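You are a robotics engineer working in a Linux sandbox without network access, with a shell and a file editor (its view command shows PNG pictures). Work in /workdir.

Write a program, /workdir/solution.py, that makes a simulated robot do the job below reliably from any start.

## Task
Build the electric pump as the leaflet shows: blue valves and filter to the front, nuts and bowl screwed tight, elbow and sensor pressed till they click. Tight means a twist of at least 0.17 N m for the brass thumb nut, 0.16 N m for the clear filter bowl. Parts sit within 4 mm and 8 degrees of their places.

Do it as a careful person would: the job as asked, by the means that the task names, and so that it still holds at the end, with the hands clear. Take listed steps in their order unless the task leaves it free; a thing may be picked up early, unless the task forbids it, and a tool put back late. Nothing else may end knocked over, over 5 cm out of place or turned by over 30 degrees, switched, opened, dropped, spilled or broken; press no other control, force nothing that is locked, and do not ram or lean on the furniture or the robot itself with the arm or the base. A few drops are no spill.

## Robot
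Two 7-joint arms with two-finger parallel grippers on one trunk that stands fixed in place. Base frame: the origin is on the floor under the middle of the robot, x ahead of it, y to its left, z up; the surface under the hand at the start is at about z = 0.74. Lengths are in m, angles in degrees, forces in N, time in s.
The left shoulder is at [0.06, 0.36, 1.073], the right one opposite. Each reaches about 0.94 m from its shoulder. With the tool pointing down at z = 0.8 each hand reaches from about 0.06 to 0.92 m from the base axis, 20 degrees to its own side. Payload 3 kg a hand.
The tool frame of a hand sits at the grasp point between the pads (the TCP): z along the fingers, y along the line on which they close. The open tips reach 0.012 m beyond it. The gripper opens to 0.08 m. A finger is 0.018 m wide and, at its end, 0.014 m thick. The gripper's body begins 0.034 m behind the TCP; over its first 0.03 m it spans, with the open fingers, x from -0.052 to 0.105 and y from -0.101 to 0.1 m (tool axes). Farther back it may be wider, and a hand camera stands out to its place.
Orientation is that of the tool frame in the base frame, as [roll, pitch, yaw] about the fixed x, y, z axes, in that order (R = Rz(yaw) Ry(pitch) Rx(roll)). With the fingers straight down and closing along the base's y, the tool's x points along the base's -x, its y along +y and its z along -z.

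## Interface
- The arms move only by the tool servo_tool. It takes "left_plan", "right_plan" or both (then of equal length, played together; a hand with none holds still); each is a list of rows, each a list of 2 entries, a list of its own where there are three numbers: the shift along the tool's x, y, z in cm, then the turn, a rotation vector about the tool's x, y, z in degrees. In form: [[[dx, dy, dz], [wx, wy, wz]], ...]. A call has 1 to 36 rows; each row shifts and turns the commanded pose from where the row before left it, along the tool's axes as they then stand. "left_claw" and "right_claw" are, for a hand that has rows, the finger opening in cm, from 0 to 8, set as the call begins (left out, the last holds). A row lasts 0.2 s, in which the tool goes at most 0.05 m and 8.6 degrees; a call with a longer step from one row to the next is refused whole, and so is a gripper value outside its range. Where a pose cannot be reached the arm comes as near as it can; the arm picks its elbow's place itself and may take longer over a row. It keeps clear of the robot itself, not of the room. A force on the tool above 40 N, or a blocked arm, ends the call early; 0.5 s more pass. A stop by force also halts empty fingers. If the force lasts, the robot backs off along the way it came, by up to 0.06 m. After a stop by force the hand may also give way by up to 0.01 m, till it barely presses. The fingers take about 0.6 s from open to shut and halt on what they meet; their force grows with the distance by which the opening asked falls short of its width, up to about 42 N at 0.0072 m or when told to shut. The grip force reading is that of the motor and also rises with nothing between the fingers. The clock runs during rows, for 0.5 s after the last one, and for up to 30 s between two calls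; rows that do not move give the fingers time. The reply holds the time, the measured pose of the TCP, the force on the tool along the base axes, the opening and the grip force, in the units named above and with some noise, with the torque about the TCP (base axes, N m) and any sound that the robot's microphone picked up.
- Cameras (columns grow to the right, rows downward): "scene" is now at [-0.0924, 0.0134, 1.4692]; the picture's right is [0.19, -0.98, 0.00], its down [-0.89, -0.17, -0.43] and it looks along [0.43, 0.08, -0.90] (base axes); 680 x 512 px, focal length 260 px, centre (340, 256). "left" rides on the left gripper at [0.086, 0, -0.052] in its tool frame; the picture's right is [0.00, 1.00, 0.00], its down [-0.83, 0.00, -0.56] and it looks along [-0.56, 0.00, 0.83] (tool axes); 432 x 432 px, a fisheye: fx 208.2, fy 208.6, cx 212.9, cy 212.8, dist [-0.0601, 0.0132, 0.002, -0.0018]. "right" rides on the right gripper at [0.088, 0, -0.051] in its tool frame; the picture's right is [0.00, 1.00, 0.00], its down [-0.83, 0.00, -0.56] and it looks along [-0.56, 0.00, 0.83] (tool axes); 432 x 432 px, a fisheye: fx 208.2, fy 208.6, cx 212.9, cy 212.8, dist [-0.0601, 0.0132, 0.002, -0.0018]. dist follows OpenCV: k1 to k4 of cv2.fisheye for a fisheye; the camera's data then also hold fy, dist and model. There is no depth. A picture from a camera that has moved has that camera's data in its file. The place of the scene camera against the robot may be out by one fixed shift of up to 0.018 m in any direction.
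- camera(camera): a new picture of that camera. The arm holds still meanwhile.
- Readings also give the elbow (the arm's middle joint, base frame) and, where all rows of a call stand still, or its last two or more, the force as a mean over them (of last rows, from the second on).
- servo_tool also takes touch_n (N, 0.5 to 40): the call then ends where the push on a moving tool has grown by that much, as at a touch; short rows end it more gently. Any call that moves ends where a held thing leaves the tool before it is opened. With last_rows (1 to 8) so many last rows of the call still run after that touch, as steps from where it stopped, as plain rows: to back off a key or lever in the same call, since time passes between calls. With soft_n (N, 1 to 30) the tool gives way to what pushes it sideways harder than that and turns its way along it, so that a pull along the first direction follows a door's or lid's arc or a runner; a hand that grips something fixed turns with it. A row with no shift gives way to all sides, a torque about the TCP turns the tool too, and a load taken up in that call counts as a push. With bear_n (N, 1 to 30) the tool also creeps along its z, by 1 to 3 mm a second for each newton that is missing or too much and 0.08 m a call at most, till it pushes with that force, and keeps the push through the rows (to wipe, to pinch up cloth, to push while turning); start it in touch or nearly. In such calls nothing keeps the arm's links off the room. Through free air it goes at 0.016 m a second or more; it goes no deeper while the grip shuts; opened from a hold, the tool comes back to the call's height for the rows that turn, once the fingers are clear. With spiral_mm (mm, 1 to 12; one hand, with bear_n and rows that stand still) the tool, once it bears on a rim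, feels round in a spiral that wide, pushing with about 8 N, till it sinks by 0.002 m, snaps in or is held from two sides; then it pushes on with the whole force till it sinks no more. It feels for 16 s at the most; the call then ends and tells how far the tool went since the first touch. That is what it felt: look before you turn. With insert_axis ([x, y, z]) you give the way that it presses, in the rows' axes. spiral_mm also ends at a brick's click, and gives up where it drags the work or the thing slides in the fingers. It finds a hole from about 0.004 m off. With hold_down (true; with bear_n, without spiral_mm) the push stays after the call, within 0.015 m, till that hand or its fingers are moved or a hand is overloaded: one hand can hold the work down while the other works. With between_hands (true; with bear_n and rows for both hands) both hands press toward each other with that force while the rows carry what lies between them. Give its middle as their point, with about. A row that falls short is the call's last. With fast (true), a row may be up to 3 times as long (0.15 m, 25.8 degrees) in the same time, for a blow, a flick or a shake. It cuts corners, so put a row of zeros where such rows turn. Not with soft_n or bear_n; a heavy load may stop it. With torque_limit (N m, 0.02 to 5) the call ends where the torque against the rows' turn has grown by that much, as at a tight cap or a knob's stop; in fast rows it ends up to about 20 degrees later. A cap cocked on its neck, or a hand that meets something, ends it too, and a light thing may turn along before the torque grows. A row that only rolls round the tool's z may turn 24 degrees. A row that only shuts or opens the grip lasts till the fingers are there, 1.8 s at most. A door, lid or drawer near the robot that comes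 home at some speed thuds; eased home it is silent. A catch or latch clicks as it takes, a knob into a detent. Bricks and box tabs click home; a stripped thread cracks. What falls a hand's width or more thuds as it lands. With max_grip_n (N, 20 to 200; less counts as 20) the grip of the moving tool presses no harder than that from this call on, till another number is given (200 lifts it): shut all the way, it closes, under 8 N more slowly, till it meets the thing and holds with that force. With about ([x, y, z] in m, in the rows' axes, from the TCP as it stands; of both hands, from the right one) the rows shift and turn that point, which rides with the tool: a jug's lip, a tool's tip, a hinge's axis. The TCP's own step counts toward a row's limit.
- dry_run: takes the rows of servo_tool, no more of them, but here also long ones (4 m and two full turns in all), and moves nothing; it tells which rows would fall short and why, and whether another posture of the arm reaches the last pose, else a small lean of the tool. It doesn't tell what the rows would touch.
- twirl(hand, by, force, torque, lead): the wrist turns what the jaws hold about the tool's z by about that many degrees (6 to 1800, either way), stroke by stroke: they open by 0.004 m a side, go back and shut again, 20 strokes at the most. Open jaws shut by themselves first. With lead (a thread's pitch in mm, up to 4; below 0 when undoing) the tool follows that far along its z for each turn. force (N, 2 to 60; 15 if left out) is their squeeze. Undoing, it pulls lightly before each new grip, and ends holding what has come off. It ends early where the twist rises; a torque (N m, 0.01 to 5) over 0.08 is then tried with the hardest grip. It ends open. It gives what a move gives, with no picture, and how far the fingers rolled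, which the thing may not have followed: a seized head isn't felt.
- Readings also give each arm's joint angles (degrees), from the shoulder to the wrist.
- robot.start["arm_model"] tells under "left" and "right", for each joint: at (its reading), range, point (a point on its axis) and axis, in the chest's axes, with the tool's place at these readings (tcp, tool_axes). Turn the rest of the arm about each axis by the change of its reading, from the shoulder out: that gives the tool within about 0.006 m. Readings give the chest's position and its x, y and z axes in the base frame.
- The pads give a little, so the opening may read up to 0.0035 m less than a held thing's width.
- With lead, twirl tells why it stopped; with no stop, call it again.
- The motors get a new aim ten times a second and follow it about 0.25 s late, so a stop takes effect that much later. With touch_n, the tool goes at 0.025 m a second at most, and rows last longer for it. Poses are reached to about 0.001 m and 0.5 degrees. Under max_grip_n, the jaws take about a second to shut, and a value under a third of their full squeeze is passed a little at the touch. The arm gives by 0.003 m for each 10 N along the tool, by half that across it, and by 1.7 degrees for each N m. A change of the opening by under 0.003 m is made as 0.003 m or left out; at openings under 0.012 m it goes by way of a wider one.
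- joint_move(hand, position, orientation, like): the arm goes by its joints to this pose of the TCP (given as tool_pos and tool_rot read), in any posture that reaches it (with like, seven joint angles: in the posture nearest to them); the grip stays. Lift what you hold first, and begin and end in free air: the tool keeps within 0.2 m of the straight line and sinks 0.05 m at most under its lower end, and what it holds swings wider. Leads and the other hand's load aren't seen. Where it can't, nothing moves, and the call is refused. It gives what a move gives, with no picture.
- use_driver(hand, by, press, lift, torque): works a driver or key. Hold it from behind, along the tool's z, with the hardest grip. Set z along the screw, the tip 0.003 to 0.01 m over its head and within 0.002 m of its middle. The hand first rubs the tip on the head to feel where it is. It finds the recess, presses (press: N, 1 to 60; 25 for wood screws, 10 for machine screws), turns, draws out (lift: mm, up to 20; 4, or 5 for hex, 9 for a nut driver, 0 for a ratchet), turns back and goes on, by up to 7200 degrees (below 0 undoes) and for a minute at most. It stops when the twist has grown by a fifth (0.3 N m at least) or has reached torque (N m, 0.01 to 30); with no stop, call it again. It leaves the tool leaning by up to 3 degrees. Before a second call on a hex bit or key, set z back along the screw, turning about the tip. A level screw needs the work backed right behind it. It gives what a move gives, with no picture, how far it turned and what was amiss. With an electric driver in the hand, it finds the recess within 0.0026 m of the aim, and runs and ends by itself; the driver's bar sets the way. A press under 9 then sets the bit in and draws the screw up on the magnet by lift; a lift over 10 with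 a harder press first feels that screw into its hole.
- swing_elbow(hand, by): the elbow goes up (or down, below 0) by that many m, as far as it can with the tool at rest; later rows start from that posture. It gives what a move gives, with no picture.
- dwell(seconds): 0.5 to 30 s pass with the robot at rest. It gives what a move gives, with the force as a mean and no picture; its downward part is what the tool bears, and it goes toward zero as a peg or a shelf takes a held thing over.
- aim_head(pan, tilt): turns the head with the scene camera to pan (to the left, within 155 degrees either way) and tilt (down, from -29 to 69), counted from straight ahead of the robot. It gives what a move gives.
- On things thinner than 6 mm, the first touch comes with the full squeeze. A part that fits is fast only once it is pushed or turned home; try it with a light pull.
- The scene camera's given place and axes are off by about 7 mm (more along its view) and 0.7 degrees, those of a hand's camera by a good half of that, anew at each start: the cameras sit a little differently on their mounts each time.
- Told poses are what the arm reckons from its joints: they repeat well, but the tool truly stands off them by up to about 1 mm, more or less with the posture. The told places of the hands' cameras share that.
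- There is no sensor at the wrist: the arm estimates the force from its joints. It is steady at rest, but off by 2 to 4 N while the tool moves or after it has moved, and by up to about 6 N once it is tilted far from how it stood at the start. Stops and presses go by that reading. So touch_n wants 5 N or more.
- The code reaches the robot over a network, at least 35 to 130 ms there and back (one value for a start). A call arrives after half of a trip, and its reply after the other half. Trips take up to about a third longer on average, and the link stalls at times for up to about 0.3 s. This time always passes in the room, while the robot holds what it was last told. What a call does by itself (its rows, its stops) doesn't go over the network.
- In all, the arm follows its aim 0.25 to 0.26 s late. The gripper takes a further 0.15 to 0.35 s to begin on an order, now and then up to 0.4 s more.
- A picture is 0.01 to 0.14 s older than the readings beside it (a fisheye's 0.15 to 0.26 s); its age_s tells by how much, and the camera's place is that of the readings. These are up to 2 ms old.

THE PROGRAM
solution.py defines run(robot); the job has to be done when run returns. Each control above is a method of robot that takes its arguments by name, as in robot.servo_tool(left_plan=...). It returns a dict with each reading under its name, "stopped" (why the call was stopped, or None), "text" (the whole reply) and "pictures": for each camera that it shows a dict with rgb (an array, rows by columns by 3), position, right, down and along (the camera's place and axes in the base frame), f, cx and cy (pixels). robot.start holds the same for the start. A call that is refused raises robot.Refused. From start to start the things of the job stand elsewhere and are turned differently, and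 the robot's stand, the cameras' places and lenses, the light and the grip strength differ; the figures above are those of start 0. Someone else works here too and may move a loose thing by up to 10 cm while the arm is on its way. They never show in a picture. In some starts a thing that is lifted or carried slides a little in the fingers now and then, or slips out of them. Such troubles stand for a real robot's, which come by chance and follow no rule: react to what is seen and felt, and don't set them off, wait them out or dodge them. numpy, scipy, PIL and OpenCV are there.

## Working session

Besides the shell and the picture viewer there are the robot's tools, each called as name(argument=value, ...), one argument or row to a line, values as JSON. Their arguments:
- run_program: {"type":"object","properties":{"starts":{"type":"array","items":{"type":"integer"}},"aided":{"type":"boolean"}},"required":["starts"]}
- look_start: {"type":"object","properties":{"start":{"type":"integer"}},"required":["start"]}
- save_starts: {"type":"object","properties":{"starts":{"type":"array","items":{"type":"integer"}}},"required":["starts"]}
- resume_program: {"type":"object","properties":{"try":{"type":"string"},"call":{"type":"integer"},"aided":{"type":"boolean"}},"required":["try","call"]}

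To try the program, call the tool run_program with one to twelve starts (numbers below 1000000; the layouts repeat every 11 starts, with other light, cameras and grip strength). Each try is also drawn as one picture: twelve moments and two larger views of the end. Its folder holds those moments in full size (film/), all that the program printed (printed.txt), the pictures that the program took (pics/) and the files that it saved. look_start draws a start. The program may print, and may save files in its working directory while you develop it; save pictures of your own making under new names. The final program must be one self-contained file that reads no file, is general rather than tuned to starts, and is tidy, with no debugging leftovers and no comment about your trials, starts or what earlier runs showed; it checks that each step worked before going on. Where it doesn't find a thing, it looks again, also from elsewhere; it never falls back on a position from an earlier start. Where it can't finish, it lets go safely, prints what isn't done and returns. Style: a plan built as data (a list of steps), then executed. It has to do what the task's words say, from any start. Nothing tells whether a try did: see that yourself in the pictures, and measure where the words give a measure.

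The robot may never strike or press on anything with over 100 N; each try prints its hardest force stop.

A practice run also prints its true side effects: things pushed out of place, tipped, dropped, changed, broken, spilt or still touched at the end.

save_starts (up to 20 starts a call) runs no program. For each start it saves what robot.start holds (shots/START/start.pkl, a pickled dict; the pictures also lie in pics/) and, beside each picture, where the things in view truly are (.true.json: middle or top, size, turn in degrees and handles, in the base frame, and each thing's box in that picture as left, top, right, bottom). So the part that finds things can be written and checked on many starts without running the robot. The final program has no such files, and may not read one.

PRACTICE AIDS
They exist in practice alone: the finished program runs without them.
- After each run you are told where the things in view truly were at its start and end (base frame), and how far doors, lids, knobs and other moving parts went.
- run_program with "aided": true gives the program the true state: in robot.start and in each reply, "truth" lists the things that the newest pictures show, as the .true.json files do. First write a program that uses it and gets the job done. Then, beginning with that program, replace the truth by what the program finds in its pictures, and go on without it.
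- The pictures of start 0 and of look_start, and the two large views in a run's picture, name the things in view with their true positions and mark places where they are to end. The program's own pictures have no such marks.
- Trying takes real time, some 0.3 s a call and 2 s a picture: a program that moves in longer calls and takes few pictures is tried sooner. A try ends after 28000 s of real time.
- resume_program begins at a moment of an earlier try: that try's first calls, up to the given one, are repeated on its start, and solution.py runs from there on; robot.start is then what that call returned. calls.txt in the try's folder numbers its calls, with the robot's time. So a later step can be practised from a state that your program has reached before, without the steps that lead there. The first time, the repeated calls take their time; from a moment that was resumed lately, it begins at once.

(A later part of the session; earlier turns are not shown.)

```bash
cd /workdir; cat src/c_vision.py src/c_vision2.py
```

```text
# ---------------------------------------------------------------- pictures

TONE_STEPS = 30000
COLOUR_LOW, COLOUR_STEP, COLOUR_CELLS = np.array([2.0, -1.2, -1.8]), np.array([0.2, 0.025, 0.025]), (19, 110, 110)


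@functools.cache
def paint_table():
    """For each paint and each colour, how far the colour speaks for the paint, from -1 to 1."""
    colours = (COLOUR_LOW + COLOUR_STEP * np.indices(COLOUR_CELLS).reshape(3, -1).T).astype(np.float32)
    densities = np.zeros((len(PAINTS), len(colours)), np.float32)
    for paint, mean, spread, (a, b, c) in COLOURS:
        root = np.linalg.cholesky(np.outer(spread, spread) * [[1, a, b], [a, 1, c], [b, c, 1]])
        far = np.square((colours - mean) @ np.linalg.inv(root).T).sum(1)
        rows = sum(row[0] == paint for row in COLOURS)
        densities[PAINTS.index(paint)] += 0.075 / rows / root.diagonal().prod() * (1 + far / 4) ** -3.5
    shares = np.array([BACKGROUND.get(paint, 0.015) for paint in PAINTS], np.float32)
    return np.clip(np.log(densities / (shares @ densities + 0.002)) / 3, -1, 1).astype(np.float16)


@dataclass
class Eye:
    """What has been learnt about a camera: its offset from the told place and its colour cast."""
    fix: np.ndarray = field(default_factory=lambda: np.eye(4))
    cast: np.ndarray = field(default_factory=lambda: np.zeros(3))


class Picture:
    """One picture, with its lens, the place of its camera and, if it rides on one, the hand."""

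    def __init__(self, data, eye, tool=None, opening=0):
        self.rgb, self.eye, self.tool, self.opening = np.asarray(data["rgb"]), eye, tool, opening
        self.focal = np.float32([data["f"], data.get("fy", data["f"])])
        self.middle = np.float32([data["cx"], data["cy"]])
        self.dist = np.float32([1, *data["dist"]])[::-1] if data.get("model") == "fisheye" else None
        self.told = shift(np.array(data["position"]) * 1000)
        self.told[:3, :3] = Rotation.from_matrix(np.array([data["right"], data["down"], data["along"]]).T).as_matrix()
        self.tones = cv2.GaussianBlur((np.sqrt(self.rgb / 255) * TONE_STEPS).astype(np.uint16), (0, 0), 0.6)

    @property
    def camera(self):
        return self.told @ self.eye.fix

    def pixels(self, q):
        """Where points given in the camera's frame appear."""
        if self.dist is None:
            return q[..., :2] / np.maximum(q[..., 2:], 1e-6) * self.focal + self.middle
        r = np.hypot(q[..., 0], q[..., 1]) + 1e-9
        t = np.minimum(np.arctan2(r, q[..., 2]), 1.4)
        return q[..., :2] * (t * np.polyval(self.dist, t * t) / r)[..., None] * self.focal + self.middle

    def project(self, points):
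        return self.pixels(apply(inverse(self.camera), points))

    def rays(self, uv):
        xy = (np.asarray(uv, float) - self.middle) / self.focal
        if self.dist is None:
            return unit(np.concatenate([xy, np.ones_like(xy[..., :1])], -1)) @ self.camera[:3, :3].T
        d = t = np.linalg.norm(xy, axis=-1, keepdims=True) + 1e-9
        for _ in range(6):
            t = d / np.polyval(self.dist, np.minimum(t * t, 2))
        return np.concatenate([xy * np.sin(t) / d, np.cos(t)], -1) @ self.camera[:3, :3].T

    def on_level(self, uv, z):
        ray, eye = self.rays(uv), self.camera[:3, 3]
        return eye + ray * (z - eye[2]) / np.minimum(ray[..., 2:], -1e-3)

    def inside(self, uv):
        size = np.array(self.rgb.shape[1::-1])
        if self.dist is not None:
            return np.linalg.norm(uv - size / 2, axis=-1) < size[0] / 2 - 10
        return ((uv > 3) & (uv < size - 4)).all(-1)

    def free(self, q, screens=()):
        """Which points, given in the camera's frame, lie in the picture and are not hidden."""
        clear = self.inside(self.pixels(q))
        if screens is not None:
            own = [] if self.tool is None else [(hand_screen(round(self.opening)), self.tool)]
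            for shape, pose in own + list(screens):
                back = inverse(pose) @ self.camera
                clear &= ~shape.hides(apply(back, q), back[:3, 3])
        return clear

    def outline(self, shape, pose, screens=(), few=False):
        """The edges seen of a shape that has this pose in the camera's frame: points, pixels, normals."""
        edges = shape.edges_seen(inverse(pose)[:3, 3], few)
        edges = edges[self.free(apply(pose, edges[:, :3]), screens)]
        uv = self.pixels(apply(pose, edges[:, :3]))
        along = unit(self.pixels(apply(pose, edges[:, :3] + 0.1 * edges[:, 3:6])) - uv)
        return edges[:, :3], uv, along[:, ::-1] * (-1, 1)

    def nearest_edges(self, uv, normals, reach):
        """For each pixel the offset to the best edge along its normal, and how clear that edge is."""
        steps = np.arange(-reach - 1, reach + 1.01, 0.5)
        profile = 0
        for side in (-1, 0, 1):
            at = (uv + side * normals[:, ::-1] * (-1, 1))[:, None] + steps[:, None] * normals[:, None]
            profile = profile + cv2.remap(self.tones, at.astype(np.float32), None, cv2.INTER_CUBIC) / (3 * TONE_STEPS)
        slope = np.linalg.norm(profile[:, 2:] - profile[:, :-2], axis=2)
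        before, here, after = slope[:, :-2], slope[:, 1:-1], slope[:, 2:]
        peak = (here >= before) & (here >= after)
        merit = peak * np.minimum(here, 0.08) * np.exp(-0.5 * (steps[2:-2] / (0.8 * reach)) ** 2)
        best = np.arange(len(uv)), merit.argmax(1)
        a, b, c = before[best], here[best], after[best]
        weight = peak[best] * np.clip((b - 0.008) / 0.03, 0, 1)
        offset = steps[2:-2][best[1]] + 0.25 * (a - c) / np.minimum(a - 2 * b + c, -1e-6)
        return np.where(weight > 0, offset, 0), weight

    def lines(self):
        """For eight directions, how clearly an edge faces that way at each pixel, from 0 to 255."""
        tones = cv2.GaussianBlur(self.tones.astype(np.float32) / TONE_STEPS, (0, 0), 0.6)
        gx, gy = (cv2.Sobel(tones, cv2.CV_32F, *d, scale=0.125) for d in ((1, 0), (0, 1)))
        xx, xy, yy = (gx * gx).sum(2), (gx * gy).sum(2), (gy * gy).sum(2)
        total = xx + yy + 1e-9
        strength = 255 * total / (total + 0.012 ** 2)
        shares = ((xx * np.cos(a) ** 2 + xy * np.sin(2 * a) + yy * np.sin(a) ** 2) / total
                  for a in np.arange(8, dtype=np.float32) * np.pi / 8)
        return np.array([(strength * np.square(share * share)).astype(np.uint8) for share in shares])

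    def colours(self):
        """Lightness, redness and blueness of each pixel.  A red at its limit counts as somewhat more."""
        c = cv2.GaussianBlur(self.rgb.astype(np.float32), (0, 0), 0.6)
        c[..., 0] += 4 * np.maximum(c[..., 0] - 245, 0) * (c[..., 1] < 200)
        c = np.log(c + 6)
        return np.stack([c.mean(2), c[..., 0] - c[..., 1], c[..., 2] - c[..., 1]], 2)

    def colour_cells(self):
        cells = np.rint((self.colours() - self.eye.cast - COLOUR_LOW) / COLOUR_STEP).astype(int)
        return np.ravel_multi_index(np.moveaxis(cells, 2, 0), COLOUR_CELLS, mode="clip").astype(np.int32)

    def index(self, uv):
        height, width = self.rgb.shape[:2]
        uv = (uv + 0.5).astype(int)
        return np.clip(uv[..., 1], 0, height - 1), np.clip(uv[..., 0], 0, width - 1)

    def line_match(self, uv, normals):
        layers = np.rint(np.arctan2(normals[:, 1], normals[:, 0]) / (np.pi / 8)).astype(int) % 8
        return self.lines[(layers, *self.index(uv))] / 255

    def paint_match(self, uv, paints):
        return paint_table()[paints, self.colour_cells[self.index(uv)]].astype(np.float32)

    def match(self, shape, pose, offsets, screens):
        """How well the picture shows the shape at the pose moved by each offset, and how much that counts."""
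        local = inverse(self.camera) @ pose
        eye = inverse(local)[:3, 3]
        pixel = np.linalg.norm(eye - shape.centre) / self.focal[0]
        moves = (offsets @ self.camera[:3, :3])[:, None].astype(np.float32)

        def shown(points):
            return self.pixels(apply(local, points).astype(np.float32) + moves)

        skin, paints, facing = shape.skin_seen(eye)
        halo = shape.halo(eye, 1.5 + 1.5 * pixel)
        free = self.free(apply(local, np.vstack([skin, halo])), screens)
        halo, weights = halo[free[len(skin):]][:50], facing * free[:len(skin)]
        edges, _, normals = self.outline(shape, local, screens, few=True)
        if min(len(edges), len(halo)) < 4 or weights.sum() < 0.25 * facing.sum():
            return np.zeros(len(offsets)), 0
        use = np.flatnonzero(weights)[:90]
        inside = self.paint_match(shown(skin[use]), paints[use]) @ weights[use] / weights[use].sum()
        outside = np.maximum(self.paint_match(shown(halo), np.bincount(paints).argmax()), 0).mean(1)
        lines = self.line_match(shown(edges[:110]), normals[:110]).mean(1)
        return 0.7 * lines + 0.4 * inside - 0.3 * outside, weights.sum() / facing.sum() / pixel


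def fit_edges(sightings, spread, reaches):
    """Finds the parameters that lay model edges on picture edges.

    sightings(x) lists (picture, shape, pose in the camera's frame, screens); spread holds
    how far each parameter is expected to go from zero.
    """
    spread = np.maximum(np.asarray(spread, float), 1e-4)
    x, free = np.zeros(len(spread)), np.flatnonzero(spread > 1e-3)
    for reach in reaches:
        now = sightings(x)
        moved = [sightings(x + 0.02 * np.eye(len(x))[i]) for i in free]
        errors, weights, slopes = [], [], []
        for k, (picture, shape, pose, screens) in enumerate(now):
            points, uv, normals = picture.outline(shape, pose, screens)
            if len(points) < 5:
                continue
            offset, weight = picture.nearest_edges(uv, normals, reach)
            errors.append(offset)
            weights.append(weight)
            slopes.append(np.array([((picture.pixels(apply(m[k][2], points)) - uv) * normals).sum(1) / 0.02
                                    for m in moved]).T)
        if not errors:
            break
        errors, weights, slopes = np.concatenate(errors), np.concatenate(weights), np.vstack(slopes)
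        step, prior = np.zeros(len(free)), spread[free] ** -2.0
        for _ in range(8):
            left = errors - slopes @ step
            w = 0.5 * weights / (1 + (left / (0.3 * reach)) ** 2)
            normal = slopes.T @ (slopes * w[:, None]) + np.diag(prior)
            step = np.linalg.solve(normal, slopes.T @ (w * errors) - prior * x[free])
        x[free] += step
    return x


def refine(pictures, shape, pose, spread, reaches=(3, 2, 1.5), screens=(), axes=np.eye(3)):
    """The pose after fitting it to the pictures; spread tells how far it may shift along the axes and turn about them."""
    pivot = apply(pose, shape.centre)
    backs = [inverse(p.camera) for p in pictures]

    def moved(x):
        return nudge(pose, np.r_[axes @ x[:3], axes @ x[3:]], pivot)

    def sightings(x):
        return [(p, shape, back @ moved(x), screens) for p, back in zip(pictures, backs)]

    return moved(fit_edges(sightings, spread, reaches))


def find_pads(pictures):
    """Corrects the place of a hand's camera by the finger pads, which are in all its pictures."""
    eye = pictures[0].eye
    offsets = np.array(list(itertools.product(range(-10, 11), repeat=3)), float)
    mount, merit = inverse(pictures[0].tool) @ pictures[0].told, 0
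    for p in pictures:
        points, _, normals = p.outline(finger_pads(p.opening), inverse(mount), None)
        merit = merit + p.line_match(p.pixels(apply(inverse(mount), points[::4] - offsets[:, None])), normals[::4]).mean(1)
    rough = shift(offsets[merit.argmax()]) @ mount

    def sightings(x):
        return [(p, finger_pads(p.opening), inverse(nudge(rough, x, np.zeros(3))), None) for p in pictures]

    x = fit_edges(sightings, [3, 3, 3, 0.4, 0.4, 0.4], (2, 1.5, 1.5))
    eye.fix = inverse(mount) @ nudge(rough, x, np.zeros(3))


def calibrate(pictures, pump, mat):
    """Fits the cameras' places, the stand and the mat to all the pictures together."""
    eyes = list({id(p.eye): p.eye for p in pictures}.values())
    mounts = [next(inverse(p.tool) @ p.camera for p in pictures if p.eye is eye) for eye in eyes]

    def unpack(x):
        fixes = [inverse(m) @ nudge(m, x[7 + 6 * k:13 + 6 * k], np.zeros(3)) for k, m in enumerate(mounts)]
        return (nudge(pump, np.r_[x[:3], 0, 0, x[3]], pump[:3, 3]),
                nudge(mat, np.r_[x[4:6], x[2], 0, 0, x[6]], mat[:3, 3]), dict(zip(map(id, eyes), fixes)))

    def sightings(x):
        pump_now, mat_now, fixes = unpack(x)
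        seen = []
        for p in pictures:
            back = inverse(p.camera @ fixes[id(p.eye)])
            seen += [(p, finger_pads(p.opening), back @ p.tool, None), (p, STAND, back @ pump_now, ()),
                     (p, MAT, back @ mat_now, [(STAND, pump)])]
        return seen

    x = fit_edges(sightings, [5, 5, 5, 2, 5, 5, 2] + [1, 1, 1, 0.5, 0.5, 0.5] * len(eyes), (4, 3, 2, 1.5, 1.5))
    pump, mat, fixes = unpack(x)
    for eye in eyes:
        eye.fix = eye.fix @ fixes[id(eye)]
    return pump, mat


# ---------------------------------------------------------------- finding things

# Scores of a match between a shape and the pictures.
PLAIN, FAIR, POOR, HOPELESS = 0.8, 0.45, 0.33, 0.15
CELL = 3


@dataclass(eq=False)
class Part:
    kind: Kind
    pose: np.ndarray
    score: float = 1
    misses: int = 0

    @property
    def centre(self):
        return apply(self.pose, self.kind.shape.centre)

    @property
    def thing(self):
        return self.kind.shape, self.pose


def better(a, b):
    return b if a is None or b.score > a.score else a


def square(reach, step):
    """Level offsets on a grid."""
    line = np.arange(-int(reach / step), int(reach / step) + 1) * step
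    return np.stack(np.meshgrid(line, line, [0.0]), -1).reshape(-1, 3)


def scan(pictures, shape, pose, offsets=np.zeros((1, 3)), screens=()):
    """The best score of a shape over some shifts of a pose, and the pose that has it."""
    scores, weights = zip(*[p.match(shape, pose, offsets, screens) for p in pictures])
    scores = np.dot(weights, scores) / (sum(weights) + 1e-6)
    return scores.max(), shift(offsets[scores.argmax()]) @ pose


def locate(pictures, shape, pose, reach, yaws, screens=()):
    """The score and pose of a large thing that stands within reach of the pose."""
    turned = [nudge(pose, np.r_[0, 0, 0, 0, 0, yaw], pose[:3, 3]) for yaw in yaws]
    rough = sorted((scan(pictures, shape, p, square(reach, 5), screens) for p in turned), key=lambda r: -r[0])
    fitted = [refine(pictures, shape, p, [8, 8, 0, 0, 0, 3], (6, 4, 3, 2), screens) for _, p in rough[:3]]
    return max((scan(pictures, shape, p, screens=screens) for p in fitted), key=lambda r: r[0])


def find_mat(picture):
    """The rough pose of the nearest green mat in a picture of the whole bench, or None."""
    cells = np.stack(np.meshgrid(np.arange(150, 1150, 5), np.arange(-700, 700, 5), [TABLE_HEIGHT]), -1)[:, :, 0]
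    uv = picture.project(cells)
    lightness, redness, _ = np.moveaxis(picture.colours()[picture.index(uv)], 2, 0)
    seen = picture.inside(uv) & (lightness > np.median(lightness) - 0.3)
    green = np.uint8(seen & (redness < np.percentile(redness[seen], 3) + 0.06))
    green = cv2.morphologyEx(cv2.morphologyEx(green, cv2.MORPH_OPEN, np.ones((3, 3))), cv2.MORPH_CLOSE, np.ones((9, 9)))
    count, labels = cv2.connectedComponents(green)
    boxes = [cv2.minAreaRect(np.float32(cells[labels == k][:, :2])) for k in range(1, count)]
    boxes = [box for box in boxes if np.abs(np.sort(box[1]) - MAT_SIZE).max() < 55]
    if not boxes:
        return None
    centre, _, angle = min(boxes, key=lambda box: np.hypot(*box[0]))
    return shift(*centre, TABLE_HEIGHT) @ turn(Z, (angle + 45) % 90 - 135)


def learn_cast(pictures, mat):
    """Takes a camera's colour cast from how it shows the mat."""
    points, seen = apply(mat, square(100, 8) + Z * MAT_HEIGHT), []
    for p in pictures:
        free = p.free(apply(inverse(p.camera), points))
        seen.append(p.colours()[p.index(p.project(points[free]))])
    seen = np.vstack(seen)
    if len(seen) > 100:
        pictures[0].eye.cast = np.median(seen, axis=0) - next(row[1] for row in COLOURS if row[0] == "mat")


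def best_views(pictures, point, screens, count):
    seeing = [p for p in pictures if p.free(apply(inverse(p.camera), [point]), screens)[0]]
    return sorted(seeing, key=lambda p: np.linalg.norm(p.camera[:3, 3] - point))[:count]


@functools.cache
def resting_poses(kind, tilt, roll):
    """Poses of a part that rests so on the level z = 0, with its middle over the origin."""
    flat = tilt % 180 == 0
    yaws = [0] if flat and not kind.turns else range(0, 360 // (kind.turns if flat else 1), 12 if kind.turns else 30)
    poses = [turn(Z, yaw) @ turn(X, tilt) @ turn(Z, roll) @ shift(-kind.shape.centre) for yaw in yaws]
    return [shift(0, 0, -apply(pose, kind.shape.corners)[:, 2].min()) @ pose for pose in poses]


def settle(views, kind, pose, screens):
    """The part fitted to the views: at the height and tilt of the pose, unless it clearly lies otherwise."""
    best = None
    for spread, handicap in (([3, 3, 0, 0, 0, 8], 0), ([2, 2, 3, 0, 0, 5], 0.02), ([2, 2, 3, 10, 10, 5], 0.05)):
        pose = refine(views, kind.shape, pose, spread, (2.5, 1.5) if best else (4, 2.5, 1.5), screens)
        part = Part(kind, pose, scan(views, kind.shape, pose, screens=screens)[0] - handicap)
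        best = better(best, part)
    return best


def identify(views, kind, place, levels, screens):
    """The pose near the place that explains the views best as a part of this kind."""
    step = max(1.2 * np.linalg.norm(views[0].camera[:3, 3] - place) / views[0].focal[0], 0.05 * kind.shape.radius)
    reach = 3 + 0.36 * kind.shape.radius
    offsets, best = square(reach, max(step, reach / 6)), None
    for rests, handicap in ((kind.rests[:1], 0), (kind.rests[1:], 0.02)):
        rough = [scan(views[:3], kind.shape, shift(*place[:2], level) @ pose, offsets, screens)
                 for level in levels for rest in rests for pose in resting_poses(kind, *rest)]
        for score, pose in sorted(rough, key=lambda r: -r[0])[:3]:
            if best is None or score > best.score - 0.15:
                part = settle(views, kind, pose, screens)
                part.score -= handicap
                best = better(best, part)
        if best.score > PLAIN or best.score < HOPELESS:
            break
    return best


def see_held(picture, kind, held, screens):
    """The pose of a part in the tool's frame.  It may have slid down between the pads or swung there."""
    shape, tool = kind.shape, picture.tool
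    across = unit(np.cross(tool[:3, 1], Z))
    axes = np.c_[across, tool[:3, 1], np.cross(across, tool[:3, 1])]
    slides = np.arange(-2, 13.0)
    guesses = []
    for tilt in range(-24, 25, 4):
        pose = tool @ shift(0, 0, PAD_MIDDLE) @ turn(Y, tilt) @ shift(0, 0, -PAD_MIDDLE) @ held
        scores = picture.match(shape, pose, np.outer(-slides, axes[:, 2]), screens)[0] - 0.004 * (abs(tilt) + np.abs(slides))
        guesses.append((scores.max(), shift(-slides[scores.argmax()] * axes[:, 2]) @ pose))
    best = Part(kind, tool @ held, POOR)
    for pose in [tool @ held] + [pose for _, pose in sorted(guesses, key=lambda g: -g[0])[:2]]:
        pose = refine([picture], shape, pose, [0.7, 0.3, 1.2, 0.3, 1, 4 if kind in (ELBOW, SENSOR) else 0], (3, 2, 1.5), screens, axes)
        best = better(best, Part(kind, pose, scan([picture], shape, pose, screens=screens)[0] - 0.005 * swerve(pose, tool @ held)))
    return inverse(tool) @ best.pose


def likely_places(pictures, kinds, cells, usable, screens):
    """For each kind, the cells round which the pictures show most of its paints, with their merits."""
    sights, places = {}, {}
    for height in (9, 20):
        points, sights[height] = cells[usable] + Z * height, []
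        for p in pictures:
            q = apply(inverse(p.camera), points)
            far = np.linalg.norm(q, axis=1)
            near = np.flatnonzero(far < 480)
            near = near[p.free(q[near], screens)]
            sights[height].append((p, near, p.pixels(q[near]), (300 / far[near]) ** 3))
    for kind in kinds:
        total, weight = np.zeros(usable.sum()), np.full(usable.sum(), 0.1)
        for p, near, uv, share in sights[9 if kind.shape.high[2] < 17 else 20]:
            total[near] += share * np.max([p.paint_match(uv, PAINTS.index(paint)) for paint in kind.paints], axis=0)
            weight[near] += share
        merit = np.zeros(usable.shape, np.float32)
        merit[usable] = np.maximum(total / weight + 0.2, 0)
        size = np.mean((kind.shape.high - kind.shape.low)[:2]) / 2 / CELL
        merit = cv2.GaussianBlur(merit, (0, 0), 0.65 * size) - 0.7 * cv2.GaussianBlur(merit, (0, 0), 1.5 * size)
        peaks = usable & (merit > 0.02) & (merit == cv2.dilate(merit, np.ones((2 * int(size) + 1,) * 2)))
        places[kind] = sorted(zip(merit[peaks], cells[peaks]), key=lambda peak: -peak[0])
    return places


def overlap(a, b):
    """Whether two parts would lie in one another."""
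    if np.linalg.norm(a.centre - b.centre) > a.kind.shape.radius + b.kind.shape.radius:
        return False
    cores = [p.kind.shape.centre + 0.6 * (p.kind.shape.skin[:, :3] - p.kind.shape.centre) for p in (a, b)]
    return any(q.kind.shape.meets(apply(inverse(q.pose) @ p.pose, core)) for p, q, core in zip((a, b), (b, a), cores))
```

```bash
cd /workdir; cat src/d_room.py src/e_arm.py src/f_grasp.py
```

```text
# ---------------------------------------------------------------- room for the hands

def loft(step, *sections):
    """Points on the skin of a body that runs through rectangles (z, x0, x1, y0, y1)."""
    def through(a, b):
        return np.linspace(a, b, int(np.ceil((b - a) / step)) + 1)

    sections, points = np.array(sections, float), []
    levels = through(sections[0, 0], sections[-1, 0])
    for z in levels:
        x0, x1, y0, y1 = (np.interp(z, sections[:, 0], column) for column in sections.T[1:])
        points += [(x, y, z) for x in through(x0, x1) for y in through(y0, y1)
                   if z in levels[[0, -1]] or x in (x0, x1) or y in (y0, y1)]
    return np.array(points)


FINGER_TIP, PAD_MIDDLE, PAD_HALF, WIDEST = 12.2, 3, 8.5, 80
FINGER = loft(3, (-34, -10.5, 10.5, 6, 25), (-21, -10, 10, 4, 24.5), (-5, -9, 9, 0, 14.3), (FINGER_TIP, -9, 9, 0, 14))
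PALM = np.vstack([loft(5, (-100, -32, 32, -104, 104), (-80, -32, 32, -104, 104), (-72, -25, 25, -104, 104),
                       (-61, -19, 19, -102, 102), (-38, -18, 18, -101, 101), (-34, -16, 16, -100, 100)),
                  loft(5, (-88, -53, -22, -17.5, 17.5), (-44.5, -53, -22, -17.5, 17.5)),
                  loft(5, (-105, 32, 110, -18, 18), (-78, 32, 110, -18, 18), (-71, 66, 108, -18, 18),
                       (-57, 78, 107, -18, 18), (-50, 88, 106, -18, 18))])
BALL = unit(loft(0.4, (-1, -1, 1, -1, 1), (0, -1, 1, -1, 1)))


def fingers(opening):
    return np.vstack([(FINGER + (0, opening / 2, 0)) * (1, side, 1) for side in (1, -1)])


def hand(*openings):
    return np.vstack([PALM] + [fingers(min(opening, WIDEST)) for opening in openings])


def outposts(opening):
    """A few outer points of the hand, for a quick first test."""
    tips = [(x, side * (opening / 2 + y), z) for x in (-9, 9) for y in (0, 14) for z in (-6, FINGER_TIP) for side in (1, -1)]
    palm = [(x, y, z) for x, z in ((-16, -34), (16, -34), (-19, -61), (19, -61)) for y in range(-100, 101, 40)]
    return np.array(tips + palm + [(x, y, z) for x, z in ((-53, -44.5), (-42, -44.5), (106, -50)) for y in (-17, 17)], float)


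# The walls and the place of the other kit, in the pump's frame.
FURNITURE = Shape(block(1400, 40, -STAND_HEIGHT, 900, None, (0, 258), step=500),
                  block(40, 600, -STAND_HEIGHT, 900, None, (-615, 0), step=500),
                  block(200, 600, -STAND_HEIGHT, 30, None, (660, 100), step=500))
TABLE_FRONT = -195


class Terrain:
    """A height map of the bench.  What is clear of it stays clear on the way straight up."""

    CORNER, SIZE = np.array([-620, -260]), np.array([1320, 520])
    MARGINS = (1, 2, 3, 5, 8, 14)

    def __init__(self, pump, things):
        self.frame = shift(*-self.CORNER, pump[2, 3]) @ inverse(pump)
        self.table = pump[2, 3] - STAND_HEIGHT
        tops = []
        for shape, pose in [(FURNITURE, pump)] + things:
            for solid in shape.solids:
                corners = apply(self.frame @ pose, solid.corners)
                tops.append((corners[:, 2].max(), corners[:, :2]))
        heights = np.full(self.SIZE[::-1], self.table, np.float32)
        heights[:TABLE_FRONT - self.CORNER[1]] -= 30
        for top, outline in sorted(tops, key=lambda t: t[0]):
            cv2.fillConvexPoly(heights, cv2.convexHull(np.rint(outline * 16).astype(np.int32)), float(top), shift=4)
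        self.maps = {0: heights}
        for margin in range(1, self.MARGINS[-1] + 1):
            heights = cv2.dilate(heights, cv2.getStructuringElement(cv2.MORPH_CROSS if margin % 2 else cv2.MORPH_RECT, (3, 3)))
            if margin in self.MARGINS:
                self.maps[margin] = heights

    def cell(self, points):
        cell = np.clip(points[..., :2] + 0.5, 0, self.SIZE - 1).astype(int)
        return cell[..., 1], cell[..., 0]

    def over(self, points, margin):
        """How high points in the map's frame are above all that lies within the margin of them."""
        return points[..., 2] - self.maps[margin][self.cell(points)]

    def height(self, points, margin=0):
        """The height of the map at the points."""
        return self.maps[margin][self.cell(apply(self.frame, points))]

    def level_radius(self, points):
        """How far round the points the map stays at one height."""
        level = cv2.morphologyEx(self.maps[0], cv2.MORPH_GRADIENT, np.ones((3, 3))) < 1
        return cv2.distanceTransform(np.uint8(level), cv2.DIST_L2, 3)[self.cell(apply(self.frame, points))]

    def room(self, points, pose=np.eye(4)):
        """The widest margin that all the points keep."""
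        points = apply(self.frame @ pose, points)
        for margin in self.MARGINS[::-1]:
            points = points[self.over(points, margin) < margin]
            if not len(points):
                return margin
        return 0

    def hits(self, points, pose):
        return self.over(apply(self.frame @ pose, points), 0).min() < -1

    def may_fit(self, points, poses):
        poses = (self.frame @ poses).astype(np.float32)
        points = points.astype(np.float32) @ poses[:, :3, :3].transpose(0, 2, 1) + poses[:, None, :3, 3]
        return self.over(points, 1).min(1) >= 1


# ---------------------------------------------------------------- arms

UPPER_ARM, FOREARM, FOREARM_CRANK, WRIST_OFFSET, HAND_LENGTH = 326.6, 392.8, 12.1, 88, 207
ROW_SHIFT, ROW_TURN, ROWS_PER_CALL = 45, 8, 36
TRAVEL_HEIGHT = 50
STILL = [[0, 0, 0], [0, 0, 0]]


def row_between(a, b):
    step = inverse(a) @ b
    return [(step[:3, 3] / 10).tolist(), rotvec(step).tolist()]


class Arm:
    """One arm: its readings, its reach and its moves."""

    def __init__(self, robot, name):
        self.robot, self.name, self.eye = robot, name, Eye()
        model = robot.start["arm_model"][name]
        self.shoulder = (np.array(model["point"][0]) + robot.start["chest position"]) * 1000
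        sense = -np.sign(np.dot(model["axis"][6], model["tool_axes"][2]))
        self.twist_range = sorted(sense * np.array(model["range"][6]))
        self.clicks = 0
        self.read(robot.start)

    def read(self, reply):
        self.tool = shift(np.array(reply[self.name + "_tool_pos"]) * 1000)
        self.tool[:3, :3] = Rotation.from_euler("xyz", reply[self.name + "_tool_rot"], degrees=True).as_matrix()
        self.opening = reply[self.name + "_width"] * 1000
        self.elbow = np.array(reply[self.name + "_elbow"]) * 1000
        self.clicks += "snap" in str(reply.get("heard"))
        return reply

    def look(self):
        return Picture(self.robot.camera(camera=self.name)["pictures"][self.name], self.eye, self.tool, self.opening)

    def posture(self, tools):
        """For tool poses: the slack left to the joints, the wrist, the elbow and the last joint's angle."""
        x, z = tools[..., :3, 0], tools[..., :3, 2]
        flange = tools[..., :3, 3] - HAND_LENGTH * z
        forearm = unit(flange - self.shoulder)
        for _ in range(6):
            outward = unit(forearm - z * (forearm * z).sum(-1, keepdims=True))
            wrist = flange - WRIST_OFFSET * outward
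            span = np.linalg.norm(wrist - self.shoulder, axis=-1, keepdims=True)
            line = (wrist - self.shoulder) / span
            up = unit(Z - line * line[..., 2:])
            slope = np.arccos(np.clip((FOREARM ** 2 + span ** 2 - UPPER_ARM ** 2) / (2 * FOREARM * span), -1, 1))
            forearm = line * np.cos(slope + np.radians(FOREARM_CRANK)) - up * np.sin(slope + np.radians(FOREARM_CRANK))
        elbow = wrist - FOREARM * (line * np.cos(slope) - up * np.sin(slope))
        low, high = self.twist_range
        middle = (low + high) / 2
        twist = np.degrees(np.arctan2((np.cross(outward, x) * z).sum(-1), -(outward * x).sum(-1)))
        twist = (twist - middle + 180) % 360 - 180 + middle
        bend = angle_between(forearm, z)
        roll = angle_between(np.cross(forearm, z), np.cross(line, -up))
        slack = np.min([UPPER_ARM + FOREARM - 4 - span[..., 0], span[..., 0] - 260, bend - 10, 165 - bend,
                        120 - roll, twist - low - 6, high - 6 - twist], axis=0)
        return slack, wrist, elbow, twist

    def links(self, tool):
        """Points on the underside of the wrist and the forearm."""
        _, wrist, elbow, _ = self.posture(tool)
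        forearm, across = np.linspace(wrist, elbow, 10), 50 * unit(np.cross(elbow - wrist, tool[:3, 2]))
        spine = np.vstack([apply(tool, np.outer((-140, -175, -210), Z)), forearm, forearm[:4] + across, forearm[:4] - across])
        return (spine[:, None] + 62 * BALL).reshape(-1, 3)

    def between(self, a, b, step=ROW_SHIFT, angle=ROW_TURN):
        """The poses on the way from a to b, turning the way that the last joint allows."""
        leans = [swing(-Z, p[:3, 2]) for p in (a, b)]
        spins = [heading(-(inverse(lean) @ p)[:3, 0]) for lean, p in zip(leans, (a, b))]
        bearings = [heading(p[:3, 3] - self.shoulder) for p in (a, b)]
        wanted = np.diff(self.posture(np.array([a, b]))[3] + bearings)[0]
        spin = (spins[1] - spins[0] - wanted + 180) % 360 - 180 + wanted
        first, last = rotvec(leans[0]), rotvec(leans[1])
        n = int(max(distance(a, b) / step, (abs(spin) + np.linalg.norm(last - first)) / angle)) + 1
        return [shift(a[:3, 3] + t * (b[:3, 3] - a[:3, 3])) @ turn(first + t * (last - first))
                @ turn(Z, spins[0] + t * spin) @ DOWN for t in np.arange(1, n + 1) / n]

    def servo(self, rows, opening=None, **options):
        options[self.name + "_plan"] = rows
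        if opening is not None:
            options[self.name + "_claw"] = float(np.clip(opening, 0, 80)) / 10
        return self.read(self.robot.servo_tool(**options))

    def follow(self, poses, **options):
        """Moves through the poses; tells why it stopped, or None."""
        for i in range(0, len(poses), ROWS_PER_CALL):
            way = [self.tool] + list(poses[i:i + ROWS_PER_CALL])
            stopped = self.servo([row_between(a, b) for a, b in zip(way, way[1:])], **options)["stopped"]
            if stopped:
                return stopped
        return None

    def move(self, goal, step=ROW_SHIFT, **options):
        return self.follow(self.between(self.tool, goal, step), **options)

    def above(self, pose, height):
        """The pose raised by the height, or by as much of it as is in reach."""
        poses = np.array([raised(pose, lift) for lift in np.linspace(0, height, 8)])
        slack = self.posture(poses)[0]
        return poses[np.minimum.accumulate(slack) >= min(0, slack[0])][-1]

    def route(self, goal, terrain, points):
        """A way up, across and down to the goal that keeps the points (tool frame) clear; None if there is none."""
        def clear(poses, margin):
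            return all(apply(p, points)[:, 2].min() > terrain.table + TRAVEL_HEIGHT and terrain.room(points, p) >= margin
                       and terrain.room(self.links(p)) >= 8 for p in poses)

        def column(pose):
            poses = np.array([raised(pose, lift) for lift in range(0, 300, 15)])
            return poses[np.minimum.accumulate(self.posture(poses)[0]) > floor]

        start = self.tool
        floor = min(0, self.posture(start)[0], self.posture(goal)[0]) - 2
        toward = unit(((start + goal)[:3, 3] / 2 - self.shoulder) * (1, 1, 0))
        for margin in (14, 8, 5, 2):
            ends = [[p for p in column(pose) if clear([p], margin)] for pose in (start, goal)]
            if not all(ends):
                continue
            for detour, level in itertools.product((False, True), np.arange(780, 1150, 25)):
                stops = [min(poses, key=lambda p: abs(p[2, 3] - level)) for poses in ends]
                if detour:
                    middle = self.between(*stops, 15)
                    spin = turn(Z, heading(-middle[len(middle) // 2][:3, 0]))
                    stops.insert(1, shift(*(self.shoulder + 540 * toward)[:2], level) @ spin @ DOWN)
                pairs = list(zip(stops, stops[1:]))
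                legs = [self.between(start, stops[0], 25), *(self.between(a, b) for a, b in pairs),
                        self.between(stops[-1], goal, 25)]
                if (self.posture(np.vstack(legs))[0].min() > floor and clear(np.vstack(legs[1:-1]), margin)
                        and all(clear(self.between(a, b, margin + 2, margin / 3), margin) for a, b in pairs)):
                    return [pose for leg in legs for pose in leg + leg[-1:] * (len(leg) > 1)]
        return None


# ---------------------------------------------------------------- choosing a grasp

@dataclass(frozen=True)
class Grips:
    """The ways to hold a kind of part: tool poses in the part's frame, widths and costs."""
    poses: np.ndarray
    widths: np.ndarray
    costs: np.ndarray


@functools.cache
def grips_of(kind):
    poses, widths, costs = [], [], []
    for hold in kind.holds:
        low, high = hold.z
        line = np.linspace(low, high, 25)
        spots = np.array([(x, 0, z) for z in line for x in np.linspace(-0.5, 0.5, 31 if hold.length else 1) * hold.length])
        heights = np.linspace(low - 4, high + 4, min(13, int(high - low + 8) + 1))
        asides = (0, -10, 10, -20, 20) if hold.length > 50 else (0, -3, 3, -6, 6)
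        closings = [c + half for c in hold.closing for half in (0, 180)] if hold.closing else [90]
        for closing in closings:
            frame = shift(*hold.at, 0) @ turn(Z, closing - 90)
            near = np.vstack([fingers(hold.width + 0.6), PALM[::5]])
            for height, aside, tilt in itertools.product(heights, asides, range(-180, 180, 10)):
                pad = shift(aside, 0, height) @ turn(Y, tilt) @ DOWN
                touched = spots[np.abs(apply(inverse(pad), spots)).max(1) < PAD_HALF]
                overlap = np.ptp(touched[:, 2]) if len(touched) else 0
                pose = frame @ pad @ shift(0, 0, -PAD_MIDDLE)
                if overlap >= min(4.5, 0.6 * (high - low)) and not kind.shape.meets(apply(pose, near)):
                    poses.append(pose)
                    widths.append(hold.width)
                    costs.append(hold.cost + 0.35 * max(0, min(high - low, 11) - overlap) + 2 * abs(aside) / asides[-1]
                                 + 0.05 * abs(height - (low + high) / 2) + 0.01 * abs(closing - closings[0]) % 1.8)
    return Grips(np.array(poses), np.array(widths), np.array(costs))


def likenesses(kind, pose):
    """The poses that look the same as this one."""
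    if kind.turns:
        spins = np.arange(kind.turns) * 360 / kind.turns
    else:
        spins = heading(pose[2, :2]) + np.arange(0, 360, 10)
    same = [pose @ turn(Z, spin) for spin in spins]
    if kind.two_faced:
        same += [p @ shift(kind.shape.centre) @ turn(X, 180) @ shift(-kind.shape.centre) for p in same]
    return np.array(same)


def nearest_likeness(kind, pose, other):
    """Of the poses that look like the first, the one that is turned least against the other."""
    same = likenesses(kind, pose)
    best = same[(same[:, :3, :3] * other[:3, :3]).sum((1, 2)).argmax()]
    return best if kind.turns else best @ turn(Z, heading((inverse(best) @ other)[:3, 0]))


STEEPEST = 60
TAKING_GAP, LEAVING_GAP, TWIRLING_GAP = 6, 4, 16
HOVER = 55


class Station:
    """What it costs an arm to have a part in its fingers at one place, for every grip.

    A quick estimate is made for all grips at once; the room for the whole hand is only
    measured for those that come into question.  Where the part is to be screwed on by the
    length of a thread, the tool has to stand on its axis and needs room all round.
    """

    def __init__(self, arm, grips, poses, terrain, gap=TAKING_GAP, lift=HOVER, extra=0, thread=0):
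        self.arm, self.grips, self.poses, self.terrain, self.gap, self.thread = arm, grips, poses, terrain, gap, thread
        self.known = {}
        self.costs = np.full((len(grips.costs), len(poses)), np.inf)
        downward = -grips.poses[:, :3, 2] @ poses[:, 2, :3].T
        slant = np.abs(grips.poses[:, :3, 1] @ poses[:, 2, :3].T)
        allowed = (downward >= np.cos(np.radians(3 if thread else STEEPEST + 1))) & (slant < 0.25)
        if thread:
            allowed &= np.linalg.norm(grips.poses[:, :2, 3], axis=1, keepdims=True) < 2.5
        for width in np.unique(grips.widths):
            g, p = np.nonzero(allowed & (grips.widths == width)[:, None])
            tools = poses[p] @ grips.poses[g]
            keep = terrain.may_fit(outposts(width + gap), tools)
            g, p, tools = g[keep], p[keep], tools[keep]
            slack = np.min([arm.posture(raised(tools, up))[0] for up in (0, lift / 2, lift)], axis=0)
            lean = np.degrees(np.arccos(np.minimum(downward[g, p], 1)))
            cost = lean / 30 + (lean / 35) ** 2 + 10 * slant[g, p] + 0.1 * np.maximum(0, 15 - slack)
            self.costs[g, p] = np.where(slack > 0, cost, np.inf)
        self.costs += extra

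    def best(self, grip):
        """The cost and the part's pose for the best use of a grip."""
        if grip not in self.known:
            best = np.inf, None
            width = self.grips.widths[grip]
            points = hand(width, width + self.gap)
            if self.thread:
                sweep = [apply(shift(0, 0, self.thread) @ turn(Z, spin), fingers(width + TWIRLING_GAP)) for spin in range(0, 180, 20)]
                points = np.vstack([points, *sweep])
            for p in np.argsort(self.costs[grip]):
                if self.costs[grip, p] >= best[0]:
                    break
                tool = self.poses[p] @ self.grips.poses[grip]
                room = min(self.terrain.room(points, tool), self.terrain.room(PALM, tool) - 1)
                if room > 0 and self.terrain.room(self.arm.links(tool)) >= 8:
                    cost = self.costs[grip, p] + 2.5 / room + 4 / self.terrain.room(PALM, tool)
                    best = min(best, (cost, self.poses[p]), key=lambda b: b[0])
            self.known[grip] = best
        return self.known[grip]


@dataclass
class Transfer:
    """One arm takes a part that has the pose start and lets go of it at the pose end."""
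    cost: float
    arm: Arm
    grip: np.ndarray
    width: float
    start: np.ndarray
    end: np.ndarray
    final: bool = True


def link(sources, targets, limit=np.inf):
    """The best transfer under the limit between the stations, which are listed arm by arm, or None."""
    grips, best = sources[0].grips, None
    bounds = np.array([grips.costs + a.costs.min(1) + b.costs.min(1) + 1 for a, b in zip(sources, targets)])
    for side, grip in zip(*np.unravel_index(np.argsort(bounds, axis=None), bounds.shape)):
        source, target = sources[side], targets[side]
        if bounds[side, grip] >= limit:
            break
        taking, start = source.best(grip)
        if grips.costs[grip] + taking + target.costs[grip].min() < limit:
            leaving, end = target.best(grip)
            cost = grips.costs[grip] + taking + leaving
            if cost < limit:
                limit, best = cost, Transfer(cost, source.arm, grips.poses[grip], grips.widths[grip], start, end)
    return best
```

```bash
cd /workdir; cat src/g_bench.py src/h_plan.py
```

```text
# ---------------------------------------------------------------- what is known of the bench

class Bench:
    """The places of the furnishings and of the parts, as far as they have been seen."""

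    def __init__(self, pump, mat, kit):
        self.pump, self.mat, self.leaflets = pump, mat, []
        self.kit = collections.Counter(kit)
        self.loose, self.built, self.refuted = [], [], []

    def missing(self):
        return self.kit - collections.Counter(p.kind for p in self.loose + self.built)

    def things(self, but):
        return [(STAND, self.pump), (MAT, self.mat)] + [p.thing for p in self.loose + self.built if p is not but]

    def terrain(self, but=None):
        return Terrain(self.pump, self.things(but) + [(LEAFLET_ROOM, pose) for pose in self.leaflets])

    def screens(self, place=None, but=None):
        """The things that may hide something near the place."""
        things = self.things(but) + [(LEAFLET, pose) for pose in self.leaflets]
        return [(shape, pose) for shape, pose in things
                if place is None or np.linalg.norm(apply(pose, shape.centre) - place) < shape.radius + 110]

    def surfaces(self, places):
        """The tops on which a part may lie, from the table up: their heights and how far inside them the places are."""
        stack = max([self.pump[2, 3]] + [p.pose[2, 3] + p.kind.holds[0].z[1] for p in self.built if p.kind.holds[0].length])
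        tops = [(raised(self.pump, -STAND_HEIGHT), (1e4, 1e4)), (raised(self.mat, MAT_HEIGHT), MAT_SIZE),
                (self.mat @ shift(RAILS), (16, 16)), (raised(self.pump, -80), (140, 84)),
                (raised(self.pump, stack - self.pump[2, 3]), (104, 56))]
        return [(top[2, 3], (np.divide(size, 2) - np.abs(apply(inverse(top), places)[..., :2])).min(-1)) for top, size in tops]

    def levels(self, place):
        """The heights on which a part at the place may rest."""
        if any(np.linalg.norm(apply(inverse(self.mat), place)[:2] - at) < 6 for _, _, at in CUPS):
            return [self.mat[2, 3] + CUP_FLOOR]
        levels = []
        for height, inside in self.surfaces(place):
            if inside > -12:
                levels = levels * (inside < 12) + [height]
        return levels

    def cells(self):
        """A grid of places on the bench's surfaces, and which of them the walls and leaflets leave free."""
        grid = np.meshgrid(np.arange(-560, 560, CELL), np.arange(TABLE_FRONT - 5, 238, CELL), [0])
        cells = apply(self.pump, np.stack(grid, -1)[:, :, 0])
        for height, inside in self.surfaces(cells):
            cells[inside > 0, 2] = height
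        bare = Terrain(self.pump, [(LEAFLET_ROOM, pose) for pose in self.leaflets])
        return cells, bare.height(cells, 3) < bare.table + 1

    def review(self, pictures, part, closely=False):
        """Looks for a loose part where it was last seen, and forgets it if it is not there."""
        screens = self.screens(part.centre, part)
        views = best_views(pictures, part.centre, screens, 4)
        if not views:
            return
        now = settle(views, part.kind, part.pose, screens)
        if closely or now.score < FAIR:
            now.score -= 0.01
            now = better(now, identify(views, part.kind, part.centre, self.levels(part.centre), screens))
        rivals = {p.kind for p in self.loose if p.kind.paints == part.kind.paints} - {part.kind} if closely else ()
        for kind in rivals:
            if identify(views, kind, part.centre, self.levels(part.centre), screens).score > now.score + 0.05:
                self.loose = [p for p in self.loose if p.kind is not kind or p.score > PLAIN]
                now.score = 0
        if now.score < POOR:
            self.forget(part)
        elif closely or len(views) > 1:
            part.pose, part.score = now.pose, now.score

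    def forget(self, part):
        self.loose.remove(part)
        self.refuted.append(part)

    def update(self, pictures, focus=None, reach=np.inf, done=None):
        """Checks the loose parts within reach of the focus against the pictures and finds the missing ones there."""
        focus = self.pump[:3, 3] if focus is None else focus
        for part in [p for p in self.loose if p is not done and np.linalg.norm((p.centre - focus)[:2]) < 0.7 * reach]:
            self.review(pictures, part)
        for large in (True, False):
            wanted = {kind: n for kind, n in self.missing().items() if (kind.shape.radius > 40) == large}
            if wanted:
                cells, usable = self.cells()
                usable &= np.linalg.norm((cells - focus)[..., :2], axis=-1) < reach
                if large or not self.built:
                    usable &= cells[..., 2] < self.pump[2, 3] - 1
                self.detect(pictures, wanted, cells, usable)

    def vacant(self, kind, place):
        column = place + np.outer(range(2, 30, 4), Z)
        return (not any(p.kind.shape.meets(apply(inverse(p.pose), column)) for p in self.loose + self.built)
                and not any(p.kind is kind and np.linalg.norm((p.centre - place)[:2]) < 8 for p in self.refuted))

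    def detect(self, pictures, wanted, cells, usable):
        """Adds to the loose parts the best matches for the wanted kinds (with their numbers) on the usable cells."""
        guesses = []
        for kind, places in likely_places(pictures, wanted, cells, usable, self.screens()).items():
            rivals = sum(n for other, n in wanted.items() if other.paints[0] == kind.paints[0])
            places = list(itertools.islice((p for p in places if self.vacant(kind, p[1])), rivals + 2))
            for merit, place in places:
                screens = self.screens(place)
                views = best_views(pictures, place + Z * 17, screens, 4)
                if views and merit > 0.3 * places[:rivals][-1][0]:
                    guesses.append(identify(views, kind, place, self.levels(place), screens))
        for part in sorted(guesses, key=lambda p: -p.score):
            if part.score > FAIR and self.missing()[part.kind] and not any(overlap(part, p) for p in self.loose + self.built):
                self.loose.append(part)

    def spots(self, terrain, kind, arms, count):
        """Free level places on which to set a part down, those first that the arms reach best."""
        cells, usable = self.cells()
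        places = cells[::4, ::4][usable[::4, ::4]]
        room = terrain.level_radius(places) - kind.shape.radius
        far = np.max([np.linalg.norm((places - arm.shoulder)[:, :2], axis=1) for arm in arms], axis=0)
        merit = np.minimum(room, 55) - 0.3 * np.maximum(far - 680, 0) - 0.02 * np.linalg.norm(places - self.pump[:3, 3], axis=1)
        merit[(room < 6) | (np.abs(terrain.height(places) - places[:, 2]) > 1)] = -np.inf
        for _ in range(count):
            if merit.max() > -np.inf:
                place = places[merit.argmax()]
                merit[np.linalg.norm(places - place, axis=1) < 70] = -np.inf
                yield place


# ---------------------------------------------------------------- the plan

@dataclass(frozen=True)
class Thread:
    """A screw joint: its length and pitch, and the twist with which it is tightened (N m)."""
    length: float
    pitch: float
    torque: float


@dataclass(frozen=True)
class Step:
    """A part goes to its seat, given in the pump's frame.

    It is guided over the last stretch, the entry, and may be let go by the drop above its
    seat where the hand has no room to follow.  A part with a thread is screwed down from
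    its seat; one with a click is pressed till it snaps in.
    """
    name: str
    kind: Kind
    seat: tuple
    entry: float
    drop: float = 0
    thread: Thread = None
    click: bool = False


NUT_THREAD, BOWL_THREAD = Thread(6.8, 1, 0.25), Thread(6.6, 3.3, 0.24)
PLAN = [
    Step("hub on the shaft", HUB, (0, 0, 0), entry=14, drop=10),
    Step("bearing on the hub", BEARING, (0, 0, 2.8), entry=14, drop=10),
    Step("housing on the studs", HOUSING, (0, 0, 0), entry=80, drop=16),
    Step("diaphragm on the housing", DIAPHRAGM, (0, 0, 19.8), entry=60, drop=4),
    Step("left piston", PISTON, (-16, 0, 19.8), entry=5),
    Step("right piston", PISTON, (16, 0, 19.8), entry=5),
    Step("valve plate, blue rings to the front", PLATE, (0, 0, 24.8), entry=55),
    Step("left blue valve", BLUE_VALVE, (-16, -12, 36.4), entry=6.4),
    Step("right blue valve", BLUE_VALVE, (16, -12, 36.4), entry=6.4),
    Step("left red valve", RED_VALVE, (-16, 12, 36.4), entry=6.4),
    Step("right red valve", RED_VALVE, (16, 12, 36.4), entry=6.4),
    Step("pump head, filter socket to the front", HEAD, (0, 0, 42.8), entry=37),
    Step("left thumb nut", NUT, (-42, 0, 69.5), entry=10, thread=NUT_THREAD),
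    Step("right thumb nut", NUT, (42, 0, 69.5), entry=10, thread=NUT_THREAD),
    Step("filter in its socket", FILTER, (0, -48, 61), entry=13.5),
    Step("bowl over the filter", BOWL, (0, -48, 73.7), entry=24, thread=BOWL_THREAD),
    Step("elbow in the rear port", ELBOW, (0, 41, 56.8), entry=14, click=True),
    Step("sensor in the middle port", SENSOR, (0, 0, 61.8), entry=8, click=True),
]

# The cost of a transfer above which a part is rather set down on the way, and the cost of doing so.
AWKWARD, DETOUR = 11, 4


def seat_station(arm, grips, step, pump, terrain):
    same = likenesses(step.kind, pump @ shift(step.seat))
    drops = np.linspace(0, step.drop, 5 if step.drop else 1)
    return Station(arm, grips, np.vstack([raised(same, drop) for drop in drops]), terrain, LEAVING_GAP,
                   max(HOVER, step.entry + 20), np.repeat(0.25 * drops, len(same)), step.thread.length if step.thread else 0)


def way_stations(bench, terrain, kind, arms):
    """Batches of poses in which a part may be set down, upright ones first."""
    for rests, count in ((kind.rests[:1], 3), ([rest for rest in kind.rests if abs(rest[0]) > 80], 2)):
        for place in bench.spots(terrain, kind, arms, count):
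            poses = [pose for rest in rests for pose in resting_poses(kind, *rest)[::2 if kind.turns else 1]]
            yield [shift(place) @ pose for pose in poses]


def choose(bench, arms, step, part):
    """The best transfer of the part to its seat or, if there is no good one, to a place on the way."""
    kind, grips, terrain = part.kind, grips_of(part.kind), bench.terrain(part)
    sources = [Station(arm, grips, likenesses(kind, part.pose), terrain) for arm in arms]
    seats = [seat_station(arm, grips, step, bench.pump, terrain) for arm in arms]
    best = link(sources, seats)
    if best and best.cost < AWKWARD:
        return best
    for poses in way_stations(bench, terrain, kind, arms):
        for pose in poses:
            limit = best.cost - DETOUR if best else np.inf
            stations = [Station(arm, grips, likenesses(kind, pose), terrain) for arm in arms]
            first = link(sources, stations, limit - 1)
            if first:
                second = link(stations, seats, limit - first.cost)
                first.cost += DETOUR + (second.cost if second else 40 + angle_between(pose[:3, 2], Z) / 10)
                first.final = False
                best = first if best is None or first.cost < best.cost else best
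        if best and best.cost < 40:
            break
    return best
```

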